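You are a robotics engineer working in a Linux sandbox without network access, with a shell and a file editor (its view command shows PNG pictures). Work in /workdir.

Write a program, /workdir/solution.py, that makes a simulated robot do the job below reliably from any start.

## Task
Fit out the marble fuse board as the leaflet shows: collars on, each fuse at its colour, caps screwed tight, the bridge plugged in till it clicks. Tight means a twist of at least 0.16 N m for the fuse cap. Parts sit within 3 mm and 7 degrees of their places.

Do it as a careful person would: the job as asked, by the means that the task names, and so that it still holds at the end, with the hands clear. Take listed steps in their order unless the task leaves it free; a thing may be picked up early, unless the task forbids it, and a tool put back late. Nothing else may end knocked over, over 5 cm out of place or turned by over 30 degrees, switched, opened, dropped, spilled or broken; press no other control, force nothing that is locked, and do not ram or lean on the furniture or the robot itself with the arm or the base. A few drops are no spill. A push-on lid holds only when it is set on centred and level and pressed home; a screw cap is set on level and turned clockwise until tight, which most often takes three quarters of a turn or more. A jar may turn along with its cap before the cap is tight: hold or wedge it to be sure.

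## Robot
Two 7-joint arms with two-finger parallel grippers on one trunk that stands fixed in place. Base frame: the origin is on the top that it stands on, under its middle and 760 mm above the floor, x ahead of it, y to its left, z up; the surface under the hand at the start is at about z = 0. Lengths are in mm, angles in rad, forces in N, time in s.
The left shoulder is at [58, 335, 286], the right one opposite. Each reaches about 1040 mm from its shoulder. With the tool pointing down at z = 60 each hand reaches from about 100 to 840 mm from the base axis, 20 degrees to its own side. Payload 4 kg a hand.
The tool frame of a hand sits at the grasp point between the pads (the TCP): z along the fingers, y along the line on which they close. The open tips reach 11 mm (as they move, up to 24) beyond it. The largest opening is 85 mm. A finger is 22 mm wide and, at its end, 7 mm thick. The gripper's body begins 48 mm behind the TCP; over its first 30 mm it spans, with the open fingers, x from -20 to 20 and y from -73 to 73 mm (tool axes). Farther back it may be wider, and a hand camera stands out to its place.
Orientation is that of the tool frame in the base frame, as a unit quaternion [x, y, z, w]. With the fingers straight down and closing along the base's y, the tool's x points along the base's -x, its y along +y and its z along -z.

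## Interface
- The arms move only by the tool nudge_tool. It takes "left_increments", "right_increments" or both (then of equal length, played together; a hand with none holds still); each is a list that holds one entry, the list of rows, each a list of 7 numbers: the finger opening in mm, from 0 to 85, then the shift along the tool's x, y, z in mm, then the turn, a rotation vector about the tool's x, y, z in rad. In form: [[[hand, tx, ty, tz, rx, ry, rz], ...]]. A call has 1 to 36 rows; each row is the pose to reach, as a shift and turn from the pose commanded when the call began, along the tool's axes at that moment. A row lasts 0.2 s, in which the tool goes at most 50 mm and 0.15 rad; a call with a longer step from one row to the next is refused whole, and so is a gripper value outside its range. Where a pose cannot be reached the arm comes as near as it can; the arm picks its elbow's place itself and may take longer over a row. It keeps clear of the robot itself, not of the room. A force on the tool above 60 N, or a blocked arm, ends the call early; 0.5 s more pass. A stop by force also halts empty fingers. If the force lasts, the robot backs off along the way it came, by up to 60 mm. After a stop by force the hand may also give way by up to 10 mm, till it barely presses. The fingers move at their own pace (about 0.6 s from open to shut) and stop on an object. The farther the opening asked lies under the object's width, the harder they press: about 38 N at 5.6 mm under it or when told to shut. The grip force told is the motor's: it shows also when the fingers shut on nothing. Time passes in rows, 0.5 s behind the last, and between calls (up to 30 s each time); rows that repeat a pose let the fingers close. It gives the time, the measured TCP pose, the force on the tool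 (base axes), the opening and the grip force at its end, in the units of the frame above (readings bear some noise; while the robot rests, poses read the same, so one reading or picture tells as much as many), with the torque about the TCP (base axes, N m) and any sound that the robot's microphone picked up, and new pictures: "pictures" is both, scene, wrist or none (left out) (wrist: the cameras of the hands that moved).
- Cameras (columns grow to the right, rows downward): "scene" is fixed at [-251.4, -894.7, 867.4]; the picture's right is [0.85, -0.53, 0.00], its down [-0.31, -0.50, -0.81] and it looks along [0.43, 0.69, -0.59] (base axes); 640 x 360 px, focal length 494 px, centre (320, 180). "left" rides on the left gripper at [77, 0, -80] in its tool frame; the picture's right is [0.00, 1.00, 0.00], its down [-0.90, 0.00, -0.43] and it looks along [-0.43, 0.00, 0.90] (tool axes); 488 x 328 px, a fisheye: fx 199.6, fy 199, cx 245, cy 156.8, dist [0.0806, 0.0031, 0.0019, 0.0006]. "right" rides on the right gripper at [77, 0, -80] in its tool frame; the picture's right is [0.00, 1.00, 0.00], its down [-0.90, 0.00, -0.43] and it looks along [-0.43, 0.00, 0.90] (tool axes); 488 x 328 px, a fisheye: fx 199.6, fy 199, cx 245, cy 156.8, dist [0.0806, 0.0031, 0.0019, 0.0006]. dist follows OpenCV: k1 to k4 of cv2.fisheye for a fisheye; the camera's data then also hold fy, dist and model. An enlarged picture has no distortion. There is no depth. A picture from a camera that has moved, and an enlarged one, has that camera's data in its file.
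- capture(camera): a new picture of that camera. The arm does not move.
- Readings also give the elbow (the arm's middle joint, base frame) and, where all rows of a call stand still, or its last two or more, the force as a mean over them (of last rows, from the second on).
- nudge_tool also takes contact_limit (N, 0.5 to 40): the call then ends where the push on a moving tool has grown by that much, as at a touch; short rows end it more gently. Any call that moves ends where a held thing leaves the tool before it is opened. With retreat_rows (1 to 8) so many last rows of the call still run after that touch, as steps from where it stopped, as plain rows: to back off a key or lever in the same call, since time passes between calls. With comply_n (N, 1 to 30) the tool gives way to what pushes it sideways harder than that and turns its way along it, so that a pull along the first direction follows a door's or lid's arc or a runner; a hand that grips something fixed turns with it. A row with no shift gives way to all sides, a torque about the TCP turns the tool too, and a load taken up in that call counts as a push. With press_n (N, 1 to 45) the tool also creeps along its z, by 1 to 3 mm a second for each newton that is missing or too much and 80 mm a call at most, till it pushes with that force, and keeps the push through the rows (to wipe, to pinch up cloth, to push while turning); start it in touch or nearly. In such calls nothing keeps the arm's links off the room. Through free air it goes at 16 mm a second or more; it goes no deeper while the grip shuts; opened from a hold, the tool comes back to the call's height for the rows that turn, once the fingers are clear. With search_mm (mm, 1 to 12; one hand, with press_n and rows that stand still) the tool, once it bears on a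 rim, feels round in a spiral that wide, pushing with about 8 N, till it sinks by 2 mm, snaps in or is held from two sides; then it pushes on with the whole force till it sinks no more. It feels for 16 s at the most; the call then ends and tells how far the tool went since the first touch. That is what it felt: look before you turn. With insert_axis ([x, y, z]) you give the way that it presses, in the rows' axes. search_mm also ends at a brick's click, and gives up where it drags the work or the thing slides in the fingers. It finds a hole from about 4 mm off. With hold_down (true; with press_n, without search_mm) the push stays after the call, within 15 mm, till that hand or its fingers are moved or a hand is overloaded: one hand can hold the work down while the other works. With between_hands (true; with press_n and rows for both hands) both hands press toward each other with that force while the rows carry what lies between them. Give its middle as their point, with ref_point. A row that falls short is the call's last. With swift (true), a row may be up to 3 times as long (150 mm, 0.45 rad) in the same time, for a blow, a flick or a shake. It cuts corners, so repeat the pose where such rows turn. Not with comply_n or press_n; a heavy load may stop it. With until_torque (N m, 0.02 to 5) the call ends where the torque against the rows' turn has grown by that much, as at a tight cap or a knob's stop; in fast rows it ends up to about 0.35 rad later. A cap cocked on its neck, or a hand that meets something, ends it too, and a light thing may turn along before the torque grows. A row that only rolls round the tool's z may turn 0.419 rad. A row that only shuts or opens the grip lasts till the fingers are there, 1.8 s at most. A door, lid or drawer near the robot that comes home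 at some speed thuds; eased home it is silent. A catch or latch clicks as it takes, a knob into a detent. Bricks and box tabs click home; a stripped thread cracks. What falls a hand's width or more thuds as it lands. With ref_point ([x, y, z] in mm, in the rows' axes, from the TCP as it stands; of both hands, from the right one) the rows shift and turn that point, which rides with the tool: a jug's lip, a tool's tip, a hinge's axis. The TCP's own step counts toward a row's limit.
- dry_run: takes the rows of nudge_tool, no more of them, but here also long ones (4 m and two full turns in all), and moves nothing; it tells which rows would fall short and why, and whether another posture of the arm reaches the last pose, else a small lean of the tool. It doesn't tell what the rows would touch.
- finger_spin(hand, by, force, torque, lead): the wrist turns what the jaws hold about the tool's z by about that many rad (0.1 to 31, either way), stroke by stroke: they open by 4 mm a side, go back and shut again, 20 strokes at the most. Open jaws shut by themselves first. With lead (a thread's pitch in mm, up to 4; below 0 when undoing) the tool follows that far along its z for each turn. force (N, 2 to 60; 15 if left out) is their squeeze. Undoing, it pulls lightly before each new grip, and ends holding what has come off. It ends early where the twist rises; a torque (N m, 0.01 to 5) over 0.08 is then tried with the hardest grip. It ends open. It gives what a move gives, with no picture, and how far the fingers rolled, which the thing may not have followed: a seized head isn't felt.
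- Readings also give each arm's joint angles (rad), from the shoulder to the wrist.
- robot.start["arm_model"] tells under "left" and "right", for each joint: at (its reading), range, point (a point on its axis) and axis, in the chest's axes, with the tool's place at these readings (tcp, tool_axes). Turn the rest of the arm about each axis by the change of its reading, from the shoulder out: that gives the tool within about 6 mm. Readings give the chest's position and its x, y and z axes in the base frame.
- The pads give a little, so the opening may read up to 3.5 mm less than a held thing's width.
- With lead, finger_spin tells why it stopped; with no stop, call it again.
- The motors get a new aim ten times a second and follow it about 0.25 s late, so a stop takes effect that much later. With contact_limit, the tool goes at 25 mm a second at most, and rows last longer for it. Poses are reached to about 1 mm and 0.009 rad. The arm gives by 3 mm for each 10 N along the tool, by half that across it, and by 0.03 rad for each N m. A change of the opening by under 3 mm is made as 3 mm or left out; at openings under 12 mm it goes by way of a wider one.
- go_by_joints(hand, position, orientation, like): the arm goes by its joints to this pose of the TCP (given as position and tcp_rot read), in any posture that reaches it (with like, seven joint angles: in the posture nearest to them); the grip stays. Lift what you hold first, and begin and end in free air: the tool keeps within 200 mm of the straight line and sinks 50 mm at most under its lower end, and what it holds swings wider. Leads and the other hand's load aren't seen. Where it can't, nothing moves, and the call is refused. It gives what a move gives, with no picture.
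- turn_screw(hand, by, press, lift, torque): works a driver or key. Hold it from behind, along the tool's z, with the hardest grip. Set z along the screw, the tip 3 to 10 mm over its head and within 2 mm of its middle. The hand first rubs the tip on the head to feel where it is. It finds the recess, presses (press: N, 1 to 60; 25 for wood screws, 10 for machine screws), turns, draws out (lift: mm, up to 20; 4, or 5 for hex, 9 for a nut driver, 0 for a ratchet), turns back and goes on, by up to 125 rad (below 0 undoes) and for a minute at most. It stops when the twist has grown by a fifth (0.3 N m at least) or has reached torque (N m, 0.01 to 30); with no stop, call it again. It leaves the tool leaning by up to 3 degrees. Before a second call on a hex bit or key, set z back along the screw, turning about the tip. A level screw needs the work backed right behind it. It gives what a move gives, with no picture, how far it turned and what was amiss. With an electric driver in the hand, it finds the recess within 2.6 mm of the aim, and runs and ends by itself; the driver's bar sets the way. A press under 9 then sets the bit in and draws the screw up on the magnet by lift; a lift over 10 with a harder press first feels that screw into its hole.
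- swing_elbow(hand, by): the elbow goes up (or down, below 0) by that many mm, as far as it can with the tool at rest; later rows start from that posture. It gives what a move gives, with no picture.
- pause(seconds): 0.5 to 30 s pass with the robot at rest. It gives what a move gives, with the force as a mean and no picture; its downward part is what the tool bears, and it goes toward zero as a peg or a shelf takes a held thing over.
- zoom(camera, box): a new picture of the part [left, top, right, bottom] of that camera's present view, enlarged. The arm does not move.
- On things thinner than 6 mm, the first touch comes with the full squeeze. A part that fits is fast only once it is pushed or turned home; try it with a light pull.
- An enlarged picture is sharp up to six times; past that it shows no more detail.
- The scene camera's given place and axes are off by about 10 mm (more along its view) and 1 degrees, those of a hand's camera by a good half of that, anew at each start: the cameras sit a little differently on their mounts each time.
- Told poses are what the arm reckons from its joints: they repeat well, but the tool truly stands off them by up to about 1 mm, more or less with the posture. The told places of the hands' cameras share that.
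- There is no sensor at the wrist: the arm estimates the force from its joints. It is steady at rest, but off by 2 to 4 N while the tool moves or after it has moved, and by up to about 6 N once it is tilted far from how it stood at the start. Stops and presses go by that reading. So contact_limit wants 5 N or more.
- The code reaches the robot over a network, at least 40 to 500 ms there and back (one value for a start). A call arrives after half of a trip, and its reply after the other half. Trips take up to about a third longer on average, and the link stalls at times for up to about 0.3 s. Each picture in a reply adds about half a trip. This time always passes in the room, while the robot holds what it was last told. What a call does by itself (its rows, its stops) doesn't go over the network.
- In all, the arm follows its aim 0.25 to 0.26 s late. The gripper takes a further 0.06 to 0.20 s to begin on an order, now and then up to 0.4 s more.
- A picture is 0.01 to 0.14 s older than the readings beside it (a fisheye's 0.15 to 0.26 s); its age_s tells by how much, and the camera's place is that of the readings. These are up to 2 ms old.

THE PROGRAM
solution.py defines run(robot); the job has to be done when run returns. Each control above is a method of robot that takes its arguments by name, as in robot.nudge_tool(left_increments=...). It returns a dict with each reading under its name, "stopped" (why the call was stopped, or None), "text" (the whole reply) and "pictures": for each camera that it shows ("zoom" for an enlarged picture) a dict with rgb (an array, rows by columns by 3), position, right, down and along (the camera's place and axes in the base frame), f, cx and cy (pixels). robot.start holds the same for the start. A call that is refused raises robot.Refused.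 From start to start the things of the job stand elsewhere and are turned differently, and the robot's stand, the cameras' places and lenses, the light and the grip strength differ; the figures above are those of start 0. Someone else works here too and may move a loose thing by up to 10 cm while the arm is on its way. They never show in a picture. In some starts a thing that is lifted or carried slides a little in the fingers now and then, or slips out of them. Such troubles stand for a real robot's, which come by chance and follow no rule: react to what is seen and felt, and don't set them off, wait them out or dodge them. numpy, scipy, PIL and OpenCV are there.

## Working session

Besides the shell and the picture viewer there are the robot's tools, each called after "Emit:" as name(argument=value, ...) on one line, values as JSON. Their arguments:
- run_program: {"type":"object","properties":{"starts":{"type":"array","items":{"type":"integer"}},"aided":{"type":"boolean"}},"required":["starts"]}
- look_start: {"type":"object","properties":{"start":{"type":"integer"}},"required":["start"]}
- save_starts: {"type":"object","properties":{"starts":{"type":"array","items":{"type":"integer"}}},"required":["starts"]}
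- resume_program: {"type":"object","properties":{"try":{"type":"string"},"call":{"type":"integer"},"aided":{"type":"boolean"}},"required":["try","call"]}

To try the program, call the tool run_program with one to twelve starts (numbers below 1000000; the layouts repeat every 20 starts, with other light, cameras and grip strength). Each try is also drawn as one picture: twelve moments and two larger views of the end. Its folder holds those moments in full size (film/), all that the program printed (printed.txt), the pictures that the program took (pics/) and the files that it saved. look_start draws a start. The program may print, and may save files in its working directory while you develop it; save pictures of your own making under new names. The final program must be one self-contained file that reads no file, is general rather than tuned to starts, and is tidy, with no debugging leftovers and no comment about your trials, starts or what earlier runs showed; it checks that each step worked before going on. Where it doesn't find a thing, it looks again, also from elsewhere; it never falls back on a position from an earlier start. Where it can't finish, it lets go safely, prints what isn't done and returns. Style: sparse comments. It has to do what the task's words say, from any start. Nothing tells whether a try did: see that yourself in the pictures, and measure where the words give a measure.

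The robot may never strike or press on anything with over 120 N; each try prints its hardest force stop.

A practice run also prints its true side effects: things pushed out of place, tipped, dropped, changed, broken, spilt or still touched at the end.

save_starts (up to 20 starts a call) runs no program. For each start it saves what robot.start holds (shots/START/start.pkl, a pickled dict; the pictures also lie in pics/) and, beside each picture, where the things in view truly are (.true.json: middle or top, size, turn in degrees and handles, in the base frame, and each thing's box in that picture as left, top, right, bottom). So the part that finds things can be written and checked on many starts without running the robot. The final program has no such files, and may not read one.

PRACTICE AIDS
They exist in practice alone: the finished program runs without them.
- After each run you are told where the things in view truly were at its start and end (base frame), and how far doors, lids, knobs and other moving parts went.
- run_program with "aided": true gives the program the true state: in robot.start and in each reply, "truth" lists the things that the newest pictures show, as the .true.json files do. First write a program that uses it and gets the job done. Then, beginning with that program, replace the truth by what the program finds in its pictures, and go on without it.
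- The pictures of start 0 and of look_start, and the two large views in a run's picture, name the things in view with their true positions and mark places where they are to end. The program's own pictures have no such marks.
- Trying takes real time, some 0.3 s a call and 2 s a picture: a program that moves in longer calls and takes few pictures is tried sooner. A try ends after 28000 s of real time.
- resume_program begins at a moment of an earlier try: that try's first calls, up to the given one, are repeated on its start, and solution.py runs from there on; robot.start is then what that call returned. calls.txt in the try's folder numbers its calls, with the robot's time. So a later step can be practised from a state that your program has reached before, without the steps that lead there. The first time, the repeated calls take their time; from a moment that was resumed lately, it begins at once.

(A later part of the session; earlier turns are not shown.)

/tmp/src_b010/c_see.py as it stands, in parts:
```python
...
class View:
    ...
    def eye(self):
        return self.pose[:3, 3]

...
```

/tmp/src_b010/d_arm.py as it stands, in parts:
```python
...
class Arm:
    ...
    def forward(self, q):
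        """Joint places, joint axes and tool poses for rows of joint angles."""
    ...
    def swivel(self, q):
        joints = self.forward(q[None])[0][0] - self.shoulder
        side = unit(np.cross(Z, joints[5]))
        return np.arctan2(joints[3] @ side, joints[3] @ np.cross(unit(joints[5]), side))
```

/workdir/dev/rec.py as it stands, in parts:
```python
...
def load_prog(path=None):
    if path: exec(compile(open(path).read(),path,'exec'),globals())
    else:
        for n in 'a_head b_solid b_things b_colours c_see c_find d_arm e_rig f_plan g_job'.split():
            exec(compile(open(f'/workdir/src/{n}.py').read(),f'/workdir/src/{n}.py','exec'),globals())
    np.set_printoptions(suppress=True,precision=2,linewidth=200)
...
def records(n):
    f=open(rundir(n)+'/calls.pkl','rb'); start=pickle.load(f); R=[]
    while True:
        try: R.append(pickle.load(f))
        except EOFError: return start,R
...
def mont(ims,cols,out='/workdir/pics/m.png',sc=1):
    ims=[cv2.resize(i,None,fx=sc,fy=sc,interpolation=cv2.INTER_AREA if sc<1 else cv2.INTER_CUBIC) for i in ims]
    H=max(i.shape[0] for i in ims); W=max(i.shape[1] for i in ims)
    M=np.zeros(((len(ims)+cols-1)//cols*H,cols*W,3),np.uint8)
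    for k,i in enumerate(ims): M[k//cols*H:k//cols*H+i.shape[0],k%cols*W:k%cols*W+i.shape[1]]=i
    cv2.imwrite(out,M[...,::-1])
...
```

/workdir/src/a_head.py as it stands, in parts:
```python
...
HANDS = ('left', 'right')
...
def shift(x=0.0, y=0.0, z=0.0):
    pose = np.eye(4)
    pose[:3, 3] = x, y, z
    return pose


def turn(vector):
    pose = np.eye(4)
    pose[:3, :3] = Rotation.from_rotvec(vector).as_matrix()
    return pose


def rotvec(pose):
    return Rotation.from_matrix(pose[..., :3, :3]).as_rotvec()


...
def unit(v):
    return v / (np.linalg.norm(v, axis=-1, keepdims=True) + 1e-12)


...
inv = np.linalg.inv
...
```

```bash
cd /workdir && cat > /tmp/ikfit.py <<'E'
exec(open('/workdir/dev/rec.py').read().split("if __name__")[0]); load_prog()
D=[]
for n in '100 101 103 107 112 113 115 118 119'.split():
    start,R=records(n); arms={h:Arm(start,h) for h in HANDS}; prev=start
    for name,kw,r,st,_ in R:
        if isinstance(r,str) or name in('zoom','dry_run'): continue
        if name=='nudge_tool' and not r['stopped'] and 'press_n' not in kw:
            for h in HANDS:
                if h+'_increments' in kw:
                    rows=np.array(kw[h+'_increments'][0]); q0=np.array(prev[h+'_joint angles']); q1=np.array(r[h+'_joint angles'])
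                    if np.abs(q1-q0).max()>.15: D.append((n,h,arms[h],rows,q0,q1,[s.split(':')[0] for s in st]))
        prev=r
pickle.dump([(n,h,rows,q0,q1,st) for n,h,a,rows,q0,q1,st in D],open('/tmp/ikdata.pkl','wb'))
print(len(D))
for n,h,a,rows,q0,q1,st in D[:70]:
    print(n,h[0],st[2:4],len(rows),'rot',rows[-1,4:],'sh',rows[-1,1:4].round(),'sw %.2f %.2f'%(a.swivel(q0),a.swivel(q1)),q1-q0,'q7 %.1f'%q0[6])
print(arms['left'].range.T)
E
python3 /tmp/ikfit.py
```

```text
1013
100 l ['travel', 'begin'] 15 rot [0.47 0.01 1.92] sh [ 66. -31. -19.] sw -0.71 -0.32 [-0.44 -0.11 -0.64 -0.14  0.23  0.28  1.71] q7 -2.5
100 r ['travel', 'begin'] 15 rot [-0.13  0.41  0.59] sh [  70. -206.   -6.] sw -0.29 -0.19 [-0.55 -0.04  0.18  0.09 -0.3   0.27  0.16] q7 2.4
100 l ['travel', 'begin'] 15 rot [-0.07 -0.14  1.98] sh [-34. -32.  -0.] sw -0.32 -0.05 [-0.32 -0.07 -0.48  0.03  0.11  0.04  1.8 ] q7 -0.8
100 l ['travel', 'begin'] 14 rot [ 0.09 -0.08  1.75] sh [-20.  16.  -8.] sw -0.05 0.10 [-0.24 -0.12 -0.35  0.08  0.12 -0.09  1.62] q7 1.0
100 r ['travel', 'park'] 4 rot [-0.09 -0.27  0.29] sh [-17. -92.  14.] sw -0.19 -0.05 [-0.19 -0.26  0.12  0.29  0.01 -0.29  0.02] q7 2.6
100 l ['travel', 'go'] 10 rot [-0.23 -0.37  1.11] sh [ 214. -181.  184.] sw 0.10 0.22 [ 0.8  -0.02 -0.43  0.28  0.33 -0.58 -0.2 ] q7 2.7
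100 l ['roll', 'calibrate'] 9 rot [ 0.   0.  -2.3] sh [0. 0. 0.] sw 0.22 -0.41 [ 1.36  0.07  1.77  0.04 -0.59  0.06 -1.64] q7 2.5
100 l ['line', 'calibrate'] 4 rot [ 0. -0.  0.] sh [-0. -0. 85.] sw -0.41 -0.46 [-0.15  0.15 -0.16  0.13 -0.19 -0.22  0.17] q7 0.8
100 l ['travel', 'park'] 12 rot [-0.06  0.14  0.88] sh [-363. -153. -150.] sw -0.46 -0.04 [-1.51 -0.45 -0.37 -0.16  0.47  0.45  1.72] q7 1.0
100 r ['travel', 'go'] 14 rot [ 0.13 -0.11 -1.68] sh [365. 208. 123.] sw -0.05 -0.43 [ 1.09  0.38 -0.58 -0.11  0.46 -0.21 -0.14] q7 2.6
100 r ['roll', 'calibrate'] 9 rot [0.  0.  2.3] sh [0. 0. 0.] sw -0.43 0.38 [ 1.3  -0.05  1.84  0.04 -0.78  0.   -1.5 ] q7 2.5
100 r ['line', 'calibrate'] 4 rot [0. 0. 0.] sh [ 0.  0. 85.] sw 0.38 0.41 [-0.1   0.13 -0.11  0.13 -0.15 -0.22  0.13] q7 1.0
100 l ['travel', 'begin'] 12 rot [-0.08  0.27  0.28] sh [ 40. -87. -13.] sw -0.04 -0.18 [ 0.02  0.26 -0.09 -0.29 -0.17  0.33  0.18] q7 2.7
100 r ['travel', 'begin'] 12 rot [ 0.19  0.39 -0.9 ] sh [-351.   96. -170.] sw 0.41 0.25 [-1.29 -0.2  -0.13 -0.32  0.21  0.79  1.84] q7 1.1
100 r ['travel', 'park'] 5 rot [-0.08 -0.27  0.28] sh [-19. -92.  13.] sw 0.25 0.05 [-0.05 -0.27  0.02  0.28  0.19 -0.35 -0.23] q7 2.9
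100 l ['travel', 'go'] 9 rot [-0.26  0.03  0.6 ] sh [  4. 113. 219.] sw -0.18 0.17 [-0.57  0.14 -0.85  0.66  0.5  -0.77  0.16] q7 2.9
100 l ['travel', 'go'] 3 rot [ 0.09 -0.12 -0.21] sh [ 6. -0. -3.] sw 0.17 0.19 [-0.23 -0.09 -0.14  0.08 -0.03 -0.1  -0.12] q7 3.1
100 l ['line', 'take'] 3 rot [-0. -0.  0.] sh [-16.   1.  47.] sw 0.19 0.27 [ 0.    0.18 -0.02  0.05  0.2  -0.18 -0.21] q7 2.9
100 l ['travel', 'go'] 10 rot [-0.05  0.    0.11] sh [  49. -281.  -48.] sw 0.27 0.40 [ 0.76  0.01 -0.24 -0.38 -0.27  0.28 -0.58] q7 2.7
100 l ['travel', 'go'] 7 rot [-0.26  0.08  0.58] sh [ 13. 203. -19.] sw 0.44 0.43 [-0.39 -0.11 -0.1   0.22  0.28  0.19  0.64] q7 2.1
100 l ['line', 'take'] 3 rot [ 0.02  0.01 -0.05] sh [-23.  -2.  47.] sw 0.43 0.45 [ 0.09  0.14  0.12  0.04  0.12 -0.15 -0.15] q7 2.8
100 l ['travel', 'go'] 9 rot [ 0.02 -0.   -0.06] sh [-114. -226. -125.] sw 0.45 0.59 [ 0.55  0.12 -0.11 -0.65 -0.29  0.41 -0.28] q7 2.6
100 l ['travel', 'go'] 6 rot [-0.12 -0.16  0.27] sh [111. 130.  32.] sw 0.59 0.47 [-0.33 -0.35 -0.14  0.6   0.13 -0.29  0.23] q7 2.4
100 l ['line', 'take'] 3 rot [ 0.    0.   -0.03] sh [-19.   1.  49.] sw 0.47 0.48 [ 0.11  0.13  0.14  0.04  0.14 -0.16 -0.14] q7 2.6
100 l ['travel', 'go'] 8 rot [ 0.08  0.   -0.26] sh [-158. -145. -118.] sw 0.48 0.58 [ 0.33  0.14 -0.02 -0.72 -0.25  0.45 -0.19] q7 2.4
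100 l ['travel', 'go'] 10 rot [ 0.03 -0.2  -0.2 ] sh [117. 328.  17.] sw 0.61 0.37 [-0.97 -0.46 -0.03  0.72  0.1  -0.4   0.44] q7 2.3
100 l ['travel', 'go'] 8 rot [ 0.04 -0.01 -0.09] sh [   5. -213.  -67.] sw 0.38 0.41 [ 0.54 -0.05 -0.12 -0.22 -0.25  0.18 -0.49] q7 2.6
100 l ['travel', 'go'] 6 rot [-0.07 -0.17  0.5 ] sh [-20. 141. -17.] sw 0.43 0.39 [-0.58 -0.16 -0.2   0.22  0.19 -0.12  0.7 ] q7 2.1
100 l ['line', 'take'] 3 rot [ 0.01  0.   -0.01] sh [-0. -2. 37.] sw 0.39 0.40 [ 0.15  0.08  0.16  0.06  0.16 -0.12 -0.17] q7 2.8
100 l ['travel', 'go'] 8 rot [ 0.01 -0.01  0.02] sh [ -87. -188.  -83.] sw 0.40 0.48 [ 0.52  0.01 -0.16 -0.39 -0.22  0.38 -0.31] q7 2.6
100 l ['travel', 'go'] 10 rot [ 0.05  0.17 -0.75] sh [189. 297. -23.] sw 0.48 0.34 [-1.16 -0.17  0.07  0.16 -0.24  0.08  0.58] q7 2.2
100 l ['travel', 'go'] 13 rot [ 0.06 -0.   -0.31] sh [  65. -415.  -74.] sw 0.36 0.43 [ 1.12  0.06 -0.04 -0.53 -0.28  0.26 -1.12] q7 2.7
100 l ['travel', 'park'] 13 rot [ 0.11 -0.02 -0.59] sh [-182.  417. -196.] sw 0.44 0.10 [-1.48 -0.56  0.06  0.07 -0.34  0.45  1.06] q7 1.5
100 r ['travel', 'go'] 11 rot [ 0.38  0.39 -1.04] sh [123. -48. 180.] sw 0.05 -0.14 [-0.38  0.39 -0.98  0.36  0.26 -0.31  0.34] q7 2.7
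100 r ['line', 'take'] 3 rot [-0.02  0.    0.04] sh [-23.  -2.  35.] sw -0.14 -0.24 [-0.11  0.15 -0.12  0.02  0.11 -0.13 -0.16] q7 3.1
100 r ['travel', 'go'] 13 rot [-0.19 -0.    0.32] sh [ -54.  395. -126.] sw -0.33 -0.51 [ 0.7   0.14 -0.18 -0.77 -0.41  0.29 -0.79] q7 2.8
100 r ['travel', 'go'] 12 rot [ 0.41 -0.51 -1.28] sh [19.  2. -5.] sw -0.53 -0.52 [ 0.24 -0.2  -0.13  0.17  0.62 -0.1   0.57] q7 2.0
100 r ['roll', 'screw'] 10 rot [0.   0.   2.79] sh [0. 0. 2.] sw -0.52 0.65 [ 1.1   0.04  1.77  0.05 -1.44  0.1  -1.51] q7 2.5
100 r ['roll', 'screw'] 9 rot [0.   0.   2.39] sh [0. 0. 1.] sw 0.65 0.80 [ 0.07  0.09  0.15  0.   -0.11  0.1  -2.29] q7 1.0
100 r ['roll', 'screw'] 8 rot [ 0.    0.   -1.97] sh [0. 0. 0.] sw 0.44 -0.49 [-0.94  0.04 -1.45 -0.04  1.2   0.    0.9 ] q7 -1.6
100 r ['roll', 'screw'] 8 rot [ 0.    0.   -1.97] sh [0. 0. 0.] sw -0.49 -1.11 [-0.25  0.36 -0.64 -0.01  0.51  0.41  1.57] q7 -0.7
100 r ['roll', 'screw'] 8 rot [0.   0.   1.98] sh [0. 0. 1.] sw -0.43 0.51 [ 0.94  0.02  1.46  0.04 -1.2   0.06 -0.89] q7 1.4
100 r ['roll', 'screw'] 7 rot [0.   0.   1.58] sh [0. 0. 1.] sw 0.51 0.81 [ 0.16  0.16  0.33  0.   -0.25  0.19 -1.37] q7 0.5
100 r ['roll', 'screw'] 8 rot [ 0.    0.   -1.97] sh [0. 0. 0.] sw 0.44 -0.49 [-0.93  0.04 -1.45 -0.04  1.2   0.01  0.89] q7 -1.2
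100 r ['roll', 'screw'] 7 rot [ 0.    0.   -1.58] sh [0. 0. 0.] sw -0.49 -1.23 [-0.26  0.44 -0.73 -0.    0.59  0.51  1.13] q7 -0.3
100 r ['roll', 'screw'] 8 rot [0.   0.   1.95] sh [0. 0. 1.] sw -0.43 0.50 [ 0.94  0.01  1.45  0.04 -1.21  0.05 -0.86] q7 1.4
100 r ['roll', 'screw'] 7 rot [0.   0.   1.56] sh [0. 0. 1.] sw 0.50 0.80 [ 0.16  0.16  0.34  0.01 -0.26  0.19 -1.34] q7 0.5
100 r ['roll', 'screw'] 10 rot [ 0.    0.   -2.71] sh [0. 0. 0.] sw 0.80 -0.59 [-1.2  -0.09 -1.99 -0.05  1.65 -0.16  1.25] q7 -0.8
100 r ['roll', 'screw'] 7 rot [0.   0.   1.53] sh [0. 0. 1.] sw -0.59 0.15 [ 0.71 -0.17  1.13  0.03 -0.97 -0.17 -0.66] q7 0.4
100 r ['roll', 'screw'] 7 rot [0.   0.   1.53] sh [0. 0. 1.] sw 0.15 0.71 [ 0.45  0.21  0.76  0.02 -0.61  0.27 -0.99] q7 -0.3
100 r ['roll', 'screw'] 7 rot [0.   0.   1.26] sh [0. 0. 1.] sw 0.71 0.80 [ 0.04  0.06  0.1   0.   -0.07  0.07 -1.2 ] q7 -1.2
100 r ['travel', 'go'] 14 rot [-0.15 -0.16 -1.6 ] sh [120. 261. -15.] sw 0.15 -0.01 [-0.68 -0.28 -0.29  0.45  0.38 -0.03  1.78] q7 -1.2
100 r ['travel', 'go'] 11 rot [-0.01  0.33 -1.3 ] sh [-6.  6.  1.] sw -0.01 -0.11 [-0.6  -0.01 -0.31  0.03 -0.26 -0.06  1.78] q7 0.5
100 r ['travel', 'go'] 5 rot [ 0.09 -0.01 -0.48] sh [1. 2. 0.] sw -0.11 -0.14 [ 0.04  0.04 -0.07 -0.05  0.14  0.05  0.28] q7 2.3
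100 r ['line', 'take'] 3 rot [ 0.  0. -0.] sh [-9.  0. 55.] sw -0.14 -0.17 [ 0.04  0.15  0.04  0.06  0.07 -0.2  -0.05] q7 2.6
100 r ['travel', 'go'] 8 rot [ 0.06  0.01 -0.35] sh [ 65. 220. -79.] sw -0.18 -0.28 [ 0.48  0.03 -0.17 -0.5  -0.01  0.48 -0.23] q7 2.5
100 r ['travel', 'go'] 8 rot [ 0.06 -0.16 -0.78] sh [  6.   1. -11.] sw -0.29 -0.34 [-0.05 -0.07 -0.17  0.11  0.23 -0.1   0.51] q7 2.2
100 r ['roll', 'screw'] 10 rot [0.   0.   2.68] sh [0. 0. 2.] sw -0.34 0.42 [ 0.97  0.02  1.39  0.04 -1.08  0.06 -1.61] q7 2.7
100 r ['roll', 'screw'] 10 rot [0.   0.   2.68] sh [0. 0. 2.] sw 0.42 0.84 [ 0.24  0.25  0.48  0.01 -0.35  0.28 -2.32] q7 1.1
100 r ['roll', 'screw'] 8 rot [ 0.    0.   -1.95] sh [0. 0. 0.] sw 0.43 -0.38 [-1.01 -0.   -1.44 -0.04  1.14 -0.05  0.84] q7 -1.6
100 r ['roll', 'screw'] 8 rot [ 0.    0.   -1.95] sh [0. 0. 0.] sw -0.38 -1.10 [-0.33  0.45 -0.76 -0.01  0.61  0.51  1.39] q7 -0.8
100 r ['roll', 'screw'] 8 rot [0.   0.   1.83] sh [0. 0. 1.] sw -0.43 0.36 [ 0.98 -0.05  1.41  0.04 -1.15 -0.01 -0.71] q7 1.1
100 r ['roll', 'screw'] 7 rot [0.   0.   1.47] sh [0. 0. 1.] sw 0.36 0.85 [ 0.31  0.27  0.58  0.02 -0.42  0.31 -1.06] q7 0.4
100 r ['roll', 'screw'] 8 rot [0.   0.   2.02] sh [0. 0. 1.] sw 0.44 0.83 [ 0.22  0.23  0.44  0.01 -0.32  0.27 -1.7 ] q7 -1.0
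100 r ['roll', 'screw'] 10 rot [ 0.    0.   -2.87] sh [0. 0. 0.] sw 0.42 -0.69 [-1.23  0.18 -1.82 -0.04  1.49  0.15  1.43] q7 -3.0
100 r ['roll', 'screw'] 9 rot [ 0.    0.   -2.46] sh [0. 0. 0.] sw -0.69 -1.23 [-0.11  0.36 -0.46 -0.01  0.33  0.43  2.17] q7 -1.6
100 r ['roll', 'screw'] 7 rot [0.   0.   1.62] sh [0. 0. 1.] sw -0.44 0.22 [ 0.83 -0.1   1.18  0.03 -0.99 -0.08 -0.67] q7 1.1
100 r ['roll', 'screw'] 7 rot [0.   0.   1.62] sh [0. 0. 1.] sw 0.22 0.78 [ 0.44  0.28  0.75  0.02 -0.56  0.34 -1.06] q7 0.5
100 r ['roll', 'screw'] 9 rot [0.   0.   2.05] sh [0. 0. 1.] sw 0.78 0.84 [ 0.03  0.04  0.05 -0.   -0.04  0.05 -2.02] q7 -0.6
100 r ['roll', 'screw'] 6 rot [ 0.    0.   -1.19] sh [0. 0. 0.] sw 0.43 0.04 [-0.47 -0.11 -0.67 -0.02  0.53 -0.14  0.68] q7 -3.0
[[-3.05 -2.2  -3.05  0.03 -3.05 -2.04 -3.05]
 [ 3.05  2.2   3.05  2.53  3.05  2.04  3.05]]
```

```bash
cd /workdir && cat > /tmp/ikfit2.py <<'E'
exec(open('/workdir/dev/rec.py').read().split("if __name__")[0]); load_prog()
D=pickle.load(open('/tmp/ikdata.pkl','rb')); start,_=records('100'); arms={h:Arm(start,h) for h in HANDS}
def prep(h):
    d=[x for x in D if x[1]==h and 'screw' not in x[5][2:4] or x[1]==h and np.random.rand()<.2]; a=arms[h]
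    q0=np.array([x[3] for x in d]); q1=np.array([x[4] for x in d]); T0=a.forward(q0)[2]; N=18
    P=np.array([[T@shift(*x[2][min(k,len(x[2])-1),1:4])@turn(x[2][min(k,len(x[2])-1),4:]) for k in range(N)] for x,T in zip(d,T0)])
    live=np.array([[k<len(x[2]) for k in range(N)] for x in d]); return a,q0,q1,P,live,d
def sw(a,q):
    j=a.forward(q)[0]-a.shoulder; side=unit(np.cross(Z,j[:,5])); return np.arctan2(np.sum(j[:,3]*side,1),np.sum(j[:,3]*np.cross(unit(j[:,5]),side),1))
S={h:prep(h) for h in HANDS}
def sim(h,p):
    a,q,q1,P,live,d=S[h]; q=q.copy(); W=np.exp(np.r_[p[:6],0]); gain=p[6:13]; 
    for k in range(P.shape[1]):
        for it in range(2):
            pts,ax,T=a.forward(q); e=np.c_[(P[:,k,:3,3]-T[:,:3,3])/300,rotvec(P[:,k,:3,:3]@np.swapaxes(T[:,:3,:3],1,2))]
            J=np.swapaxes(np.concatenate([np.cross(ax,T[:,None,:3,3]-pts)/300,ax],2),1,2)
            Ji=W[:,None]*np.swapaxes(J,1,2)@np.linalg.inv(J*W@np.swapaxes(J,1,2)+1e-4*np.eye(6))
            dq=(Ji@e[...,None])[...,0]
            if it==0:
                room=np.minimum(q-a.range[:,0],a.range[:,1]-q); mid=a.range.mean(1)
                want=-gain*(q-mid)*.01-p[13]*np.sign(q-mid)*np.maximum(0,1-room/.6)**2*.1
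                dq+=(want-(Ji@(J@want[...,None]))[...,0])*live[:,k:k+1]
            q+=np.clip(dq,-.6,.6)
    return sw(a,q)-sw(a,q1),sw(a,q1)-sw(a,S[h][1])
res=lambda p:np.concatenate([sim(h,p)[0] for h in HANDS])
p=np.zeros(14); r=res(p); print(len(r),'plain',np.percentile(np.abs(r),[50,80,95,99]),'no model',np.percentile(np.abs(np.concatenate([sim(h,p)[1] for h in HANDS])),[50,80,95,99]))
o=least_squares(lambda p:np.r_[res(p),p*.02],p,loss='soft_l1',f_scale=.05,max_nfev=15,diff_step=None); p=o.x; r=res(p); print(p,np.percentile(np.abs(r),[50,80,95,99]))
for h in HANDS:
    e,dd=sim(h,p); a,q0,q1,P,live,d=S[h]
    for k in np.argsort(-np.abs(e))[:8]: print(d[k][0],h,d[k][5][2:4],'err %.2f sw %.2f %.2f'%(e[k],sw(a,q0)[k],sw(a,q1)[k]),q0[k],q1[k])
E
time python3 /tmp/ikfit2.py
```

```text
652 plain [0.01 0.09 0.49 0.72] no model [0.14 0.37 0.81 1.04]
[ 0.23  0.25  0.52  0.8   0.83  1.   -2.15  3.55  0.02 -0.12  0.15  0.35 -0.24  2.19] [0.03 0.1  0.36 0.55]
101 left ['travel', 'pass_over'] err 0.64 sw 0.45 0.48 [-1.5   0.34 -1.42  1.87  0.23  1.33  2.24] [-1.89  0.38 -2.04  2.53  0.68 -0.15  1.43]
115 left ['roll', 'calibrate'] err 0.56 sw 0.40 -0.62 [ 0.41  0.53 -0.73  1.62  0.38  1.15  2.17] [ 1.59  0.61  1.13  1.66 -0.57  1.25  0.76]
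103 left ['roll', 'calibrate'] err 0.56 sw 0.41 -0.62 [ 0.38  0.53 -0.73  1.6   0.38  1.15  1.67] [ 1.55  0.61  1.12  1.64 -0.58  1.25  0.26]
112 left ['roll', 'calibrate'] err 0.55 sw 0.46 -0.60 [ 0.52  0.57 -0.78  1.57  0.42  1.18  1.75] [ 1.67  0.61  1.07  1.62 -0.57  1.25  0.35]
112 left ['travel', 'park'] err -0.44 sw 0.11 0.79 [ 0.82  0.52 -0.17  1.8   0.29  0.69 -0.76] [-1.47  0.57 -1.66  1.86  0.43  1.43  1.93]
100 left ['roll', 'calibrate'] err 0.40 sw 0.22 -0.41 [ 0.5   0.3  -0.62  1.89  0.19  1.02  2.46] [ 1.86  0.37  1.14  1.93 -0.39  1.08  0.82]
101 left ['travel', 'park'] err 0.39 sw 0.44 0.34 [ 0.32  0.63 -0.73  1.77  0.48  0.94  0.34] [-1.45  0.26 -1.29  1.87  0.15  1.32  2.34]
113 left ['roll', 'calibrate'] err 0.37 sw 0.46 -0.33 [ 0.36  0.48 -0.94  1.77  0.43  1.12  0.92] [ 1.63  0.39  0.86  1.81 -0.33  1.08 -0.61]
107 right ['roll', 'calibrate'] err -0.65 sw -0.18 0.78 [ 0.74  0.35 -0.41  1.77  0.16  1.05  2.19] [ 1.93  0.65  1.42  1.81 -0.67  1.29  0.77]
103 right ['roll', 'screw'] err 0.63 sw 0.43 -0.80 [ 1.29  0.75  0.67  1.67 -0.55  0.93 -1.27] [ 0.32  0.94 -1.02  1.63  0.89  1.1  -0.17]
118 right ['roll', 'screw'] err 0.60 sw 0.42 -0.71 [ 1.46  0.61  0.79  2.01 -0.62  0.77 -2.96] [ 0.23  0.79 -1.05  1.96  0.88  0.93 -1.67]
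101 right ['roll', 'calibrate'] err -0.58 sw -0.46 0.66 [ 0.57  0.6  -0.74  1.5   0.41  1.2   2.29] [ 1.66  0.67  1.1   1.55 -0.61  1.31  0.88]
118 right ['roll', 'calibrate'] err -0.54 sw -0.44 0.60 [ 0.48  0.55 -0.77  1.59  0.41  1.16  2.58] [ 1.65  0.6   1.09  1.64 -0.56  1.24  1.18]
112 right ['roll', 'screw'] err -0.53 sw -0.45 0.68 [ 0.24  0.58 -0.81  2.14  0.67  0.7   0.71] [ 1.65  0.7   1.2   2.2  -0.89  0.88 -0.48]
103 right ['roll', 'calibrate'] err -0.53 sw -0.36 0.57 [ 0.33  0.47 -0.72  1.69  0.34  1.11  2.  ] [ 1.55  0.55  1.13  1.73 -0.54  1.21  0.57]
112 right ['roll', 'screw'] err 0.52 sw 0.42 -0.58 [ 1.25  0.57  0.84  2.11 -0.64  0.73 -3.05] [ 0.    0.69 -0.95  2.06  0.8   0.81 -1.75]
real	0m29.180s
user	0m28.937s
sys	0m0.111s
```

```bash
cd /workdir && sed -i "s/d=\[x for x in D if x\[1\]==h and 'screw' not in x\[5\]\[2:4\] or x\[1\]==h and np.random.rand()<.2\]/d=[x for x in D if x[1]==h and 'roll' not in x[5]]/" /tmp/ikfit2.py && python3 - <<'E'
s=open('/tmp/ikfit2.py').read()
s=s.replace("o=least_squares","""for h in HANDS:
    e,dd=sim(h,p); a,q0,q1,P,live,d=S[h]
    for k in np.argsort(-np.abs(e))[:10]: print(d[k][0],h,d[k][5][2:4],len(d[k][2]),'err %.2f sw %.2f %.2f'%(e[k],sw(a,q0)[k],sw(a,q1)[k]),q0[k],q1[k])
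    print('largest')
    for k in np.argsort(-np.abs(sw(a,q1)))[:8]: print(d[k][0],h,d[k][5][2:4],len(d[k][2]),'err %.2f sw %.2f %.2f'%(e[k],sw(a,q0)[k],sw(a,q1)[k]),q0[k],q1[k])
o=least_squares""")
s=s[:s.rindex('for h in HANDS')]
open('/tmp/ikfit2.py','w').write(s)
E
python3 /tmp/ikfit2.py
```

```text
551 plain [0.01 0.02 0.15 0.31] no model [0.11 0.23 0.4  0.57]
101 left ['travel', 'pass_over'] 17 err 0.73 sw 0.45 0.48 [-1.5   0.34 -1.42  1.87  0.23  1.33  2.24] [-1.89  0.38 -2.04  2.53  0.68 -0.15  1.43]
112 left ['travel', 'park'] 15 err -0.69 sw 0.11 0.79 [ 0.82  0.52 -0.17  1.8   0.29  0.69 -0.76] [-1.47  0.57 -1.66  1.86  0.43  1.43  1.93]
112 left ['travel', 'go'] 16 err -0.46 sw 0.19 0.83 [-0.92  0.45 -0.37  2.39 -0.23  0.81  2.83] [-0.61  0.81 -1.28  2.3   0.7   1.21  2.81]
103 left ['travel', 'go'] 11 err -0.32 sw -0.22 0.22 [ 0.28  0.34  0.61  1.62 -0.3   1.66  2.92] [-0.22  0.44 -0.47  2.26  0.34  0.82  3.06]
107 left ['travel', 'go'] 12 err -0.32 sw -0.26 0.22 [ 0.34  0.35  0.71  1.61 -0.32  1.69  2.96] [-0.07  0.41 -0.49  2.34  0.33  0.78  3.02]
100 left ['travel', 'go'] 9 err -0.29 sw -0.18 0.17 [ 0.22  0.33  0.53  1.61 -0.28  1.65  2.89] [-0.35  0.46 -0.32  2.27  0.22  0.88  3.05]
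101 left ['travel', 'go'] 9 err -0.29 sw -0.26 0.09 [ 0.35  0.35  0.7   1.62 -0.31  1.67  2.95] [-0.25  0.42 -0.17  2.23  0.02  0.81  3.03]
112 left ['travel', 'go'] 12 err -0.26 sw -0.24 0.20 [ 0.31  0.35  0.66  1.61 -0.3   1.67  2.94] [ 0.17  0.4  -0.44  2.33  0.22  0.77  2.94]
119 left ['travel', 'go'] 10 err -0.22 sw -0.16 0.18 [ 0.19  0.32  0.48  1.62 -0.27  1.64  2.87] [ 0.02  0.47 -0.34  2.26  0.17  0.89  3.  ]
112 left ['travel', 'go'] 15 err -0.20 sw 0.43 0.61 [-0.18  0.71 -0.65  2.38  0.7   0.78  3.04] [ 0.26  0.96 -0.74  1.41  0.02  1.03  1.74]
largest
119 left ['travel', 'park'] 12 err -0.02 sw 0.78 1.49 [ 0.32  0.82 -1.12  1.76  0.82  1.11 -0.13] [-1.26  1.01 -2.05  1.87  0.73  1.76  1.39]
101 left ['travel', 'park'] 12 err -0.05 sw 0.77 1.33 [ 0.22  0.8  -1.15  1.92  0.86  1.04  0.16] [-1.33  0.91 -1.96  1.87  0.68  1.67  1.51]
119 left ['line', 'calibrate'] 4 err -0.00 sw -0.91 -0.90 [ 1.97  0.7   1.63  1.93 -0.73  1.33  0.2 ] [ 1.86  0.81  1.45  2.07 -0.9   1.15  0.33]
119 left ['line', 'insert'] 4 err 0.00 sw 0.86 0.87 [ 0.27  0.84 -1.23  1.73  0.83  1.22 -0.14] [ 0.27  0.93 -1.15  1.84  0.97  1.03 -0.21]
119 left ['travel', 'go'] 14 err 0.04 sw 0.65 0.86 [-0.64  0.62 -1.23  2.31  2.15 -0.29  0.52] [ 0.27  0.84 -1.23  1.73  0.83  1.22 -0.14]
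112 left ['line', 'take'] 4 err -0.00 sw 0.83 0.85 [-0.61  0.81 -1.28  2.3   0.7   1.21  2.81] [-0.48  0.92 -1.15  2.36  0.88  1.11  2.72]
112 left ['travel', 'go'] 16 err -0.46 sw 0.19 0.83 [-0.92  0.45 -0.37  2.39 -0.23  0.81  2.83] [-0.61  0.81 -1.28  2.3   0.7   1.21  2.81]
101 left ['travel', 'go'] 12 err 0.01 sw 0.63 0.80 [-0.65  0.6  -1.21  2.34  2.01 -0.3   0.15] [ 0.12  0.79 -1.19  1.75  0.81  1.18  0.05]
101 right ['travel', 'go'] 14 err 0.39 sw 0.06 -0.32 [ 0.32  0.07  0.75  1.91 -0.12  1.32  2.71] [-0.43  0.42 -0.75  2.31  0.49  0.92  3.06]
119 right ['travel', 'go'] 12 err 0.30 sw 0.05 -0.22 [ 0.3   0.07  0.72  1.91 -0.11  1.32  2.7 ] [-0.33  0.39 -0.5   2.26  0.3   0.89  3.06]
118 right ['travel', 'go'] 13 err 0.28 sw 0.31 -0.17 [ 1.37  0.52  0.66  1.98 -0.45  0.8  -0.09] [-0.7   0.34 -0.41  2.22 -0.25  0.71  2.07]
113 right ['travel', 'go'] 13 err 0.26 sw 0.05 -0.19 [ 0.28  0.07  0.71  1.9  -0.12  1.32  2.71] [-0.06  0.41 -0.42  2.29  0.28  0.95  3.06]
107 right ['travel', 'go'] 12 err 0.26 sw 0.05 -0.18 [ 0.28  0.07  0.7   1.91 -0.12  1.32  2.7 ] [-0.15  0.39 -0.41  2.33  0.26  0.93  3.06]
100 right ['travel', 'go'] 11 err 0.25 sw 0.05 -0.14 [ 0.28  0.07  0.72  1.91 -0.12  1.32  2.72] [-0.1   0.46 -0.27  2.27  0.14  1.01  3.06]
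112 right ['travel', 'begin'] 11 err 0.25 sw 0.17 -0.13 [ 1.19  0.38  0.47  2.08 -0.26  0.73  0.8 ] [-0.39  0.32 -0.29  1.6  -0.11  1.59  2.66]
112 right ['travel', 'go'] 15 err 0.24 sw 0.25 -0.19 [ 0.67  0.43  0.63  2.17 -0.07  1.1   1.39] [-0.58  0.32 -0.51  2.26  0.21  0.91  3.06]
115 right ['travel', 'go'] 12 err 0.23 sw 0.04 -0.18 [ 0.21  0.07  0.63  1.91 -0.12  1.31  2.71] [-0.17  0.36 -0.42  2.27  0.22  0.87  3.06]
113 right ['travel', 'park'] 9 err 0.22 sw -0.79 -0.77 [-1.04  0.57 -2.04  2.27  0.61  0.52  3.04] [-1.24  0.53 -1.85  1.97  0.53  1.14  2.49]
largest
113 right ['line', 'pass_over'] 4 err 0.05 sw -0.65 -1.03 [-0.62  0.51 -1.6   2.31  1.04  0.29  2.63] [-0.89  0.72 -2.08  2.27  0.91  0.67  2.72]
107 right ['line', 'calibrate'] 4 err -0.00 sw 0.78 0.79 [ 1.93  0.65  1.42  1.81 -0.67  1.29  0.77] [ 1.84  0.76  1.28  1.94 -0.83  1.11  0.89]
101 right ['travel', 'go'] 13 err 0.06 sw -0.29 -0.77 [-1.39  0.23 -1.2   1.86  0.12  1.32  2.38] [-0.99  0.67 -1.41  2.26  0.84  0.95  2.82]
113 right ['travel', 'park'] 9 err 0.22 sw -0.79 -0.77 [-1.04  0.57 -2.04  2.27  0.61  0.52  3.04] [-1.24  0.53 -1.85  1.97  0.53  1.14  2.49]
101 right ['travel', 'go'] 3 err 0.00 sw -0.77 -0.76 [-0.99  0.67 -1.41  2.26  0.84  0.95  2.82] [-0.73  0.72 -1.27  2.11  0.77  1.18  2.81]
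101 right ['line', 'take'] 5 err -0.00 sw -0.76 -0.76 [-0.73  0.72 -1.27  2.11  0.77  1.18  2.81] [-0.6   0.88 -1.06  2.2   1.01  0.99  2.62]
101 right ['travel', 'go'] 9 err 0.01 sw -0.67 -0.67 [-0.48  0.76 -1.02  1.97  0.29  1.17  2.11] [-0.29  0.81 -0.95  1.76 -0.35  1.02  1.42]
101 right ['line', 'calibrate'] 4 err -0.00 sw 0.66 0.67 [ 1.66  0.67  1.1   1.55 -0.61  1.31  0.88] [ 1.62  0.78  1.02  1.68 -0.73  1.12  0.98]
[ 0.04 -0.04  0.05 -0.8   0.06  0.06  0.16  0.41 -0.26 -0.65  0.27 -0.53 -0.45  2.77] [0.01 0.02 0.07 0.18]
```

```bash
cd /workdir && python3 dev/rec.py 112 44 66 -v; python3 dev/rec.py 119 42 78 -v; python3 - <<'E'
import json,glob
import numpy as np
for L in range(20):
    th={}
    for c in ['scene','right','left']:
        for t in json.load(open(f'/workdir/shots/{L}/pics/000_{c}.true.json'))['things']: th[t['name'],tuple(t['centre'])]=t
    out=[]
    for (n,c),t in th.items():
        if n in('crisper box','fuse rack'): out.append('%s %s %s yaw %s'%(n[:7],c,t.get('size') if L==0 else '',t['yaw']))
    col=[c for (n,c),t in th.items() if n=='socket collar']
    print(L,out,max(col,key=lambda c:c[1]),[ (c,t['tilt'],t['yaw']) for (n,c),t in th.items() if n=='two pin bridge'])
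E
```

```text
 44  65.0 nudge fingers<release<insert                 l n1 [235 -53  64] w60 F[ 0 -1  1] Tz-0.09 sw0.40 q[ 0.6  0.8 -0.5  1.7  0.1  1.   2.2] 
 45  66.0 nudge rise<insert                            l n2 [235 -53  87] w60 F[ 0  1 -1] Tz-0.22 sw0.40 q[ 0.6  0.8 -0.5  1.7  0.1  1.   2.2] 
 46   0.0 zoom  look<look<fit_in<height_in<insert     l
 47  68.6 nudge travel<go<fetch                        l n7 [227 112 108] w67 F[-1 -1  1] Tz-0.08 sw0.32 q[ 0.4  0.5 -0.7  2.2  0.3  0.8  2.6] 
 48   0.0 zoom  look<look<examine<fetch               l
 49   0.0 dry_r reaches<take<fetch                    every row is in reach
 50  70.7 nudge take<fetch                             l n3 [227 113  55] w67 F[-2  0  1] Tz0.12 sw0.33 q[ 0.5  0.6 -0.6  2.2  0.5  0.6  2.6] 
 51  72.1 nudge feel<take<fetch                        l n3 [228 114  37] w67 F[ 0 -1  0] Tz0.06 sw0.31 q[ 0.5  0.6 -0.5  2.3  0.5  0.5  2.5] 
 52  73.8 nudge fingers<take<fetch                     l n1 [228 114  37] w50 F[-1 -2  0] Tz-0.08 sw0.31 q[ 0.5  0.6 -0.5  2.3  0.5  0.5  2.5] 
 53  75.0 nudge feel<take<fetch                        l n2 [228 114  48] w50 F[-2  0 -1] Tz-0.27 sw0.32 q[ 0.5  0.6 -0.5  2.2  0.5  0.6  2.5] 
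 54  77.3 nudge travel<go<insert                       l n8 [293 -80 113] w50 F[0 2 1] Tz-0.08 sw0.34 q[ 0.7  0.7 -0.5  1.6  0.2  1.   2.1] 
 55   0.0 zoom  look<look<aim<insert                  l
 56   0.0 dry_r reaches<insert                        every row is in reach
 57  78.6 nudge insert                                 l n2 [294 -80  95] w50 F[1 0 1] Tz-0.14 sw0.37 q[ 0.7  0.8 -0.5  1.5  0.2  1.   2.2] 
 58   0.0 zoom  look<look<aim<insert                  l
 59  81.0 nudge feel<insert                            l n5 [294 -81  64] w50 F[1 1 5] Tz0.07 sw0.37 q[ 0.7  0.8 -0.5  1.6  0.2  1.   2.2] 
 60  82.2 nudge fingers<release<insert                 l n1 [294 -81  62] w60 F[1 0 2] Tz0.07 sw0.37 q[ 0.7  0.8 -0.5  1.6  0.2  1.   2.2] 
 61  83.2 nudge rise<insert                            l n2 [294 -81  88] w60 F[ 0  0 -1] Tz-0.32 sw0.37 q[ 0.7  0.8 -0.5  1.5  0.2  1.   2.2] 
 62   0.0 zoom  look<look<fit_in<height_in<insert     l
 63  86.9 nudge travel<go<fetch                        l n14 [216 336 112] w67 F[ 1 -3  3] Tz-0.19 sw0.19 q[-0.9  0.5 -0.4  2.4 -0.2  0.8  2.8] 
 64   0.0 zoom  look<look<examine<fetch               l
 65  91.3 nudge travel<go<fetch                        l n16 [221 322 113] w67 F[-2 -1  0] Tz-0.24 sw0.83 q[-0.6  0.8 -1.3  2.3  0.7  1.2  2.8] 
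 42  63.4 nudge take<fetch                             l n3 [232 286  58] w67 F[-1  0  1] Tz0.22 sw0.35 q[-0.1  0.7 -0.6  2.3  0.5  0.8  2.8] 
 43  64.8 nudge feel<take<fetch                        l n3 [233 285  37] w67 F[0 0 1] Tz0.14 sw0.34 q[-0.   0.7 -0.5  2.3  0.5  0.7  2.7] 
 44  66.5 nudge fingers<take<fetch                     l n1 [233 285  37] w50 F[0 0 1] Tz0.14 sw0.34 q[-0.   0.7 -0.5  2.3  0.5  0.7  2.7] 
 45  67.6 nudge feel<take<fetch                        l n2 [233 284  49] w50 F[-1  0  0] Tz0.00 sw0.35 q[-0.   0.7 -0.5  2.3  0.5  0.8  2.7] 
 46  69.6 nudge travel<go<insert                       l n7 [252  95 114] w50 F[-1  0  1] Tz0.06 sw0.47 q[ 0.2  0.7 -0.7  1.9  0.2  1.1  2.4] 
 47   0.0 zoom  look<look<aim<insert                  l
 48   0.0 dry_r reaches<insert                        every row is in reach
 49  70.8 nudge insert                                 l n2 [253  94  95] w50 F[-1  0  2] Tz0.16 sw0.47 q[ 0.2  0.7 -0.7  1.9  0.2  1.1  2.4] 
 50   0.0 zoom  look<look<aim<insert                  l
 51  73.0 nudge feel<insert                            l n5 [252  94  64] w50 F[0 1 6] Tz0.25 sw0.48 q[ 0.3  0.8 -0.7  1.9  0.2  1.   2.4] 
 52  74.6 nudge fingers<release<insert                 l n1 [252  94  64] w59 F[0 0 1] Tz0.27 sw0.48 q[ 0.3  0.8 -0.7  1.9  0.2  1.   2.4] 
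 53  75.6 nudge rise<insert                            l n2 [253  94  87] w59 F[-1  0  1] Tz0.06 sw0.48 q[ 0.2  0.8 -0.7  1.9  0.2  1.   2.4] 
 54   0.0 zoom  look<look<fit_in<height_in<insert     l
 55  77.8 nudge travel<go<fetch                        l n5 [230 186 108] w67 F[0 0 1] Tz0.13 sw0.35 q[ 0.   0.4 -0.8  2.3  0.4  0.7  2.6] 
 56   0.0 zoom  look<look<examine<fetch               l
 57  79.6 nudge travel<go<take<fetch                   l n2 [230 186 107] w67 F[0 0 0] Tz0.12 sw0.40 q[ 0.1  0.5 -0.8  2.2  0.4  0.9  2.6] 
 58   0.0 dry_r reaches<take<fetch                    every row is in reach
 59  80.8 nudge take<fetch                             l n3 [229 188  56] w67 F[0 0 2] Tz0.19 sw0.40 q[ 0.2  0.6 -0.6  2.3  0.5  0.7  2.5] 
 60  82.2 nudge feel<take<fetch                        l n3 [230 187  37] w67 F[0 0 0] Tz0.10 sw0.39 q[ 0.2  0.7 -0.6  2.3  0.5  0.7  2.5] 
 61  83.9 nudge fingers<take<fetch                     l n1 [230 187  37] w50 F[0 0 1] Tz0.10 sw0.39 q[ 0.2  0.7 -0.6  2.3  0.5  0.7  2.5] 
 62  85.0 nudge feel<take<fetch                        l n2 [230 186  50] w50 F[-1 -1  0] Tz0.08 sw0.39 q[ 0.2  0.7 -0.6  2.3  0.5  0.7  2.5] 
 63  87.0 nudge travel<go<insert                       l n6 [248  27 114] w50 F[1 0 1] Tz0.20 sw0.48 q[ 0.4  0.7 -0.7  1.8  0.3  1.1  2.4] 
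 64   0.0 zoom  look<look<aim<insert                  l
 65   0.0 dry_r reaches<insert                        every row is in reach
 66  88.2 nudge insert                                 l n2 [249  26  95] w50 F[0 0 2] Tz0.28 sw0.50 q[ 0.5  0.8 -0.7  1.8  0.3  1.1  2.4] 
 67   0.0 zoom  look<look<aim<insert                  l
 68  90.4 nudge feel<insert                            l n5 [248  25  64] w50 F[0 2 6] Tz0.20 sw0.51 q[ 0.5  0.8 -0.7  1.8  0.4  1.   2.4] 
 69  91.8 nudge fingers<release<insert                 l n1 [248  25  64] w60 F[0 0 1] Tz0.19 sw0.51 q[ 0.5  0.8 -0.7  1.8  0.4  1.   2.4] 
 70  92.7 nudge rise<insert                            l n2 [248  25  86] w60 F[-1  0  0] Tz-0.03 sw0.51 q[ 0.5  0.8 -0.7  1.8  0.3  1.1  2.4] 
 71   0.0 zoom  look<look<fit_in<height_in<insert     l
 72  97.1 nudge travel<go<fetch                        l n17 [222 426 110] w68 F[-1  0  1] Tz0.12 sw0.13 q[-1.2  0.4 -0.3  2.3 -0.2  0.8  2.7] 
 73   0.0 zoom  look<look<examine<fetch               l
 74   0.0 dry_r reaches<take<fetch                    every row is in reach
 75  99.1 nudge take<fetch                             l n3 [222 429  57] w67 F[-1  2  1] Tz0.24 sw0.17 q[-1.2  0.6 -0.3  2.4 -0.2  0.6  2.7] 
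 76 100.9 nudge feel<take<fetch                        l n4 [221 427  30] w67 F[-2  0  2] Tz0.30 sw0.21 q[-1.2  0.7 -0.3  2.4 -0.2  0.4  2.7] 
 77 102.5 nudge fingers<take<fetch                     l n1 [221 428  31] w50 F[-1  0  1] Tz0.31 sw0.21 q[-1.2  0.7 -0.3  2.4 -0.2  0.4  2.7] 
0 ['fuse ra (260.0, 290.0, 16.0) [230.0, 150.0, 32.0] yaw -90.0'] (225.0, 365.0, 19.0) [((304.0, -374.0, 9.0), 90, -139.0)]
1 ['crisper (475.0, 656.0, 86.0)  yaw -90.0'] (257.0, 451.0, 19.0) [((341.0, -329.0, 9.0), 90, -53.0)]
2 ['fuse ra (260.0, 290.0, 16.0)  yaw -90.0'] (225.0, 365.0, 19.0) [((284.0, -376.0, 9.0), 90, 78.0)]
3 ['fuse ra (310.0, 240.0, 16.0)  yaw -90.0', 'crisper (475.0, 556.0, 86.0)  yaw -90.0'] (271.0, 325.0, 19.0) [((350.0, -355.0, 33.0), 0, -90.0)]
4 ['fuse ra (210.0, 290.0, 16.0)  yaw -90.0'] (176.0, 402.0, 19.0) [((214.0, -288.0, 19.0), 90, -13.0)]
5 [] (300.0, 370.0, 19.0) [((368.0, -374.0, 9.0), 90, -173.0)]
6 ['fuse ra (310.0, 290.0, 16.0)  yaw -90.0'] (275.0, 365.0, 19.0) [((316.0, -380.0, 13.0), 80, 135.0)]
7 ['fuse ra (260.0, 290.0, 16.0)  yaw -90.0'] (211.0, 398.0, 19.0) [((282.0, -382.0, 9.0), 90, -176.0)]
8 ['fuse ra (260.0, 290.0, 16.0)  yaw -90.0'] (200.0, 436.0, 9.0) [((303.0, -361.0, 15.0), 86, 106.0)]
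9 ['fuse ra (310.0, 290.0, 16.0)  yaw -90.0'] (275.0, 431.0, 9.0) [((318.0, -367.0, 9.0), 90, -90.0)]
10 ['fuse ra (310.0, 240.0, 16.0)  yaw -90.0'] (240.0, 337.0, 19.0) [((354.0, -407.0, 15.0), 91, 88.0)]
11 ['fuse ra (310.0, 240.0, 16.0)  yaw -90.0'] (288.0, 343.0, 19.0) [((295.0, -436.0, 9.0), 90, 23.0)]
12 ['fuse ra (260.0, 190.0, 16.0)  yaw -90.0'] (213.0, 325.0, 14.0) [((256.0, -375.0, 19.0), 90, -89.0)]
13 ['crisper (425.0, 606.0, 86.0)  yaw -90.0'] (195.0, 414.0, 15.0) [((317.0, -389.0, 9.0), 90, 80.0)]
14 ['crisper (425.0, 606.0, 86.0)  yaw -90.0'] (198.0, 428.0, 14.0) [((273.0, -376.0, 9.0), 90, -72.0)]
15 ['fuse ra (310.0, 240.0, 16.0)  yaw -90.0'] (275.0, 315.0, 19.0) [((348.0, -372.0, 33.0), 0, -93.0)]
16 ['crisper (425.0, 606.0, 86.0)  yaw -90.0'] (240.0, 385.0, 19.0) [((243.0, -382.0, 9.0), 90, -67.0)]
17 ['fuse ra (260.0, 240.0, 16.0)  yaw -90.0'] (219.0, 346.0, 19.0) [((307.0, -451.0, 9.0), 90, -95.0)]
18 ['fuse ra (310.0, 290.0, 16.0)  yaw -90.0'] (275.0, 365.0, 19.0) [((344.0, -338.0, 33.0), 0, -91.0)]
19 [] (222.0, 420.0, 15.0) [((352.0, -345.0, 11.0), 95, -134.0)]
```

```bash
cd /workdir && cat > /tmp/d4.py <<'E'
exec(open('/workdir/dev/rec.py').read().split("if __name__")[0]); load_prog()
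ims=[]
for n in '112 119 104 109'.split():
    start,R=records(n); ks=[k for k,r in enumerate(R) if r[0]=='zoom' and 'take_stock' in r[3][2]][:2]
    for k in ks: ims.append(R[k][2]['pictures']['zoom']['rgb'])
    ims.append(start['pictures']['left']['rgb'])
mont(ims,3,sc=.85)
E
python3 /tmp/d4.py
```

```text
(no output)
```

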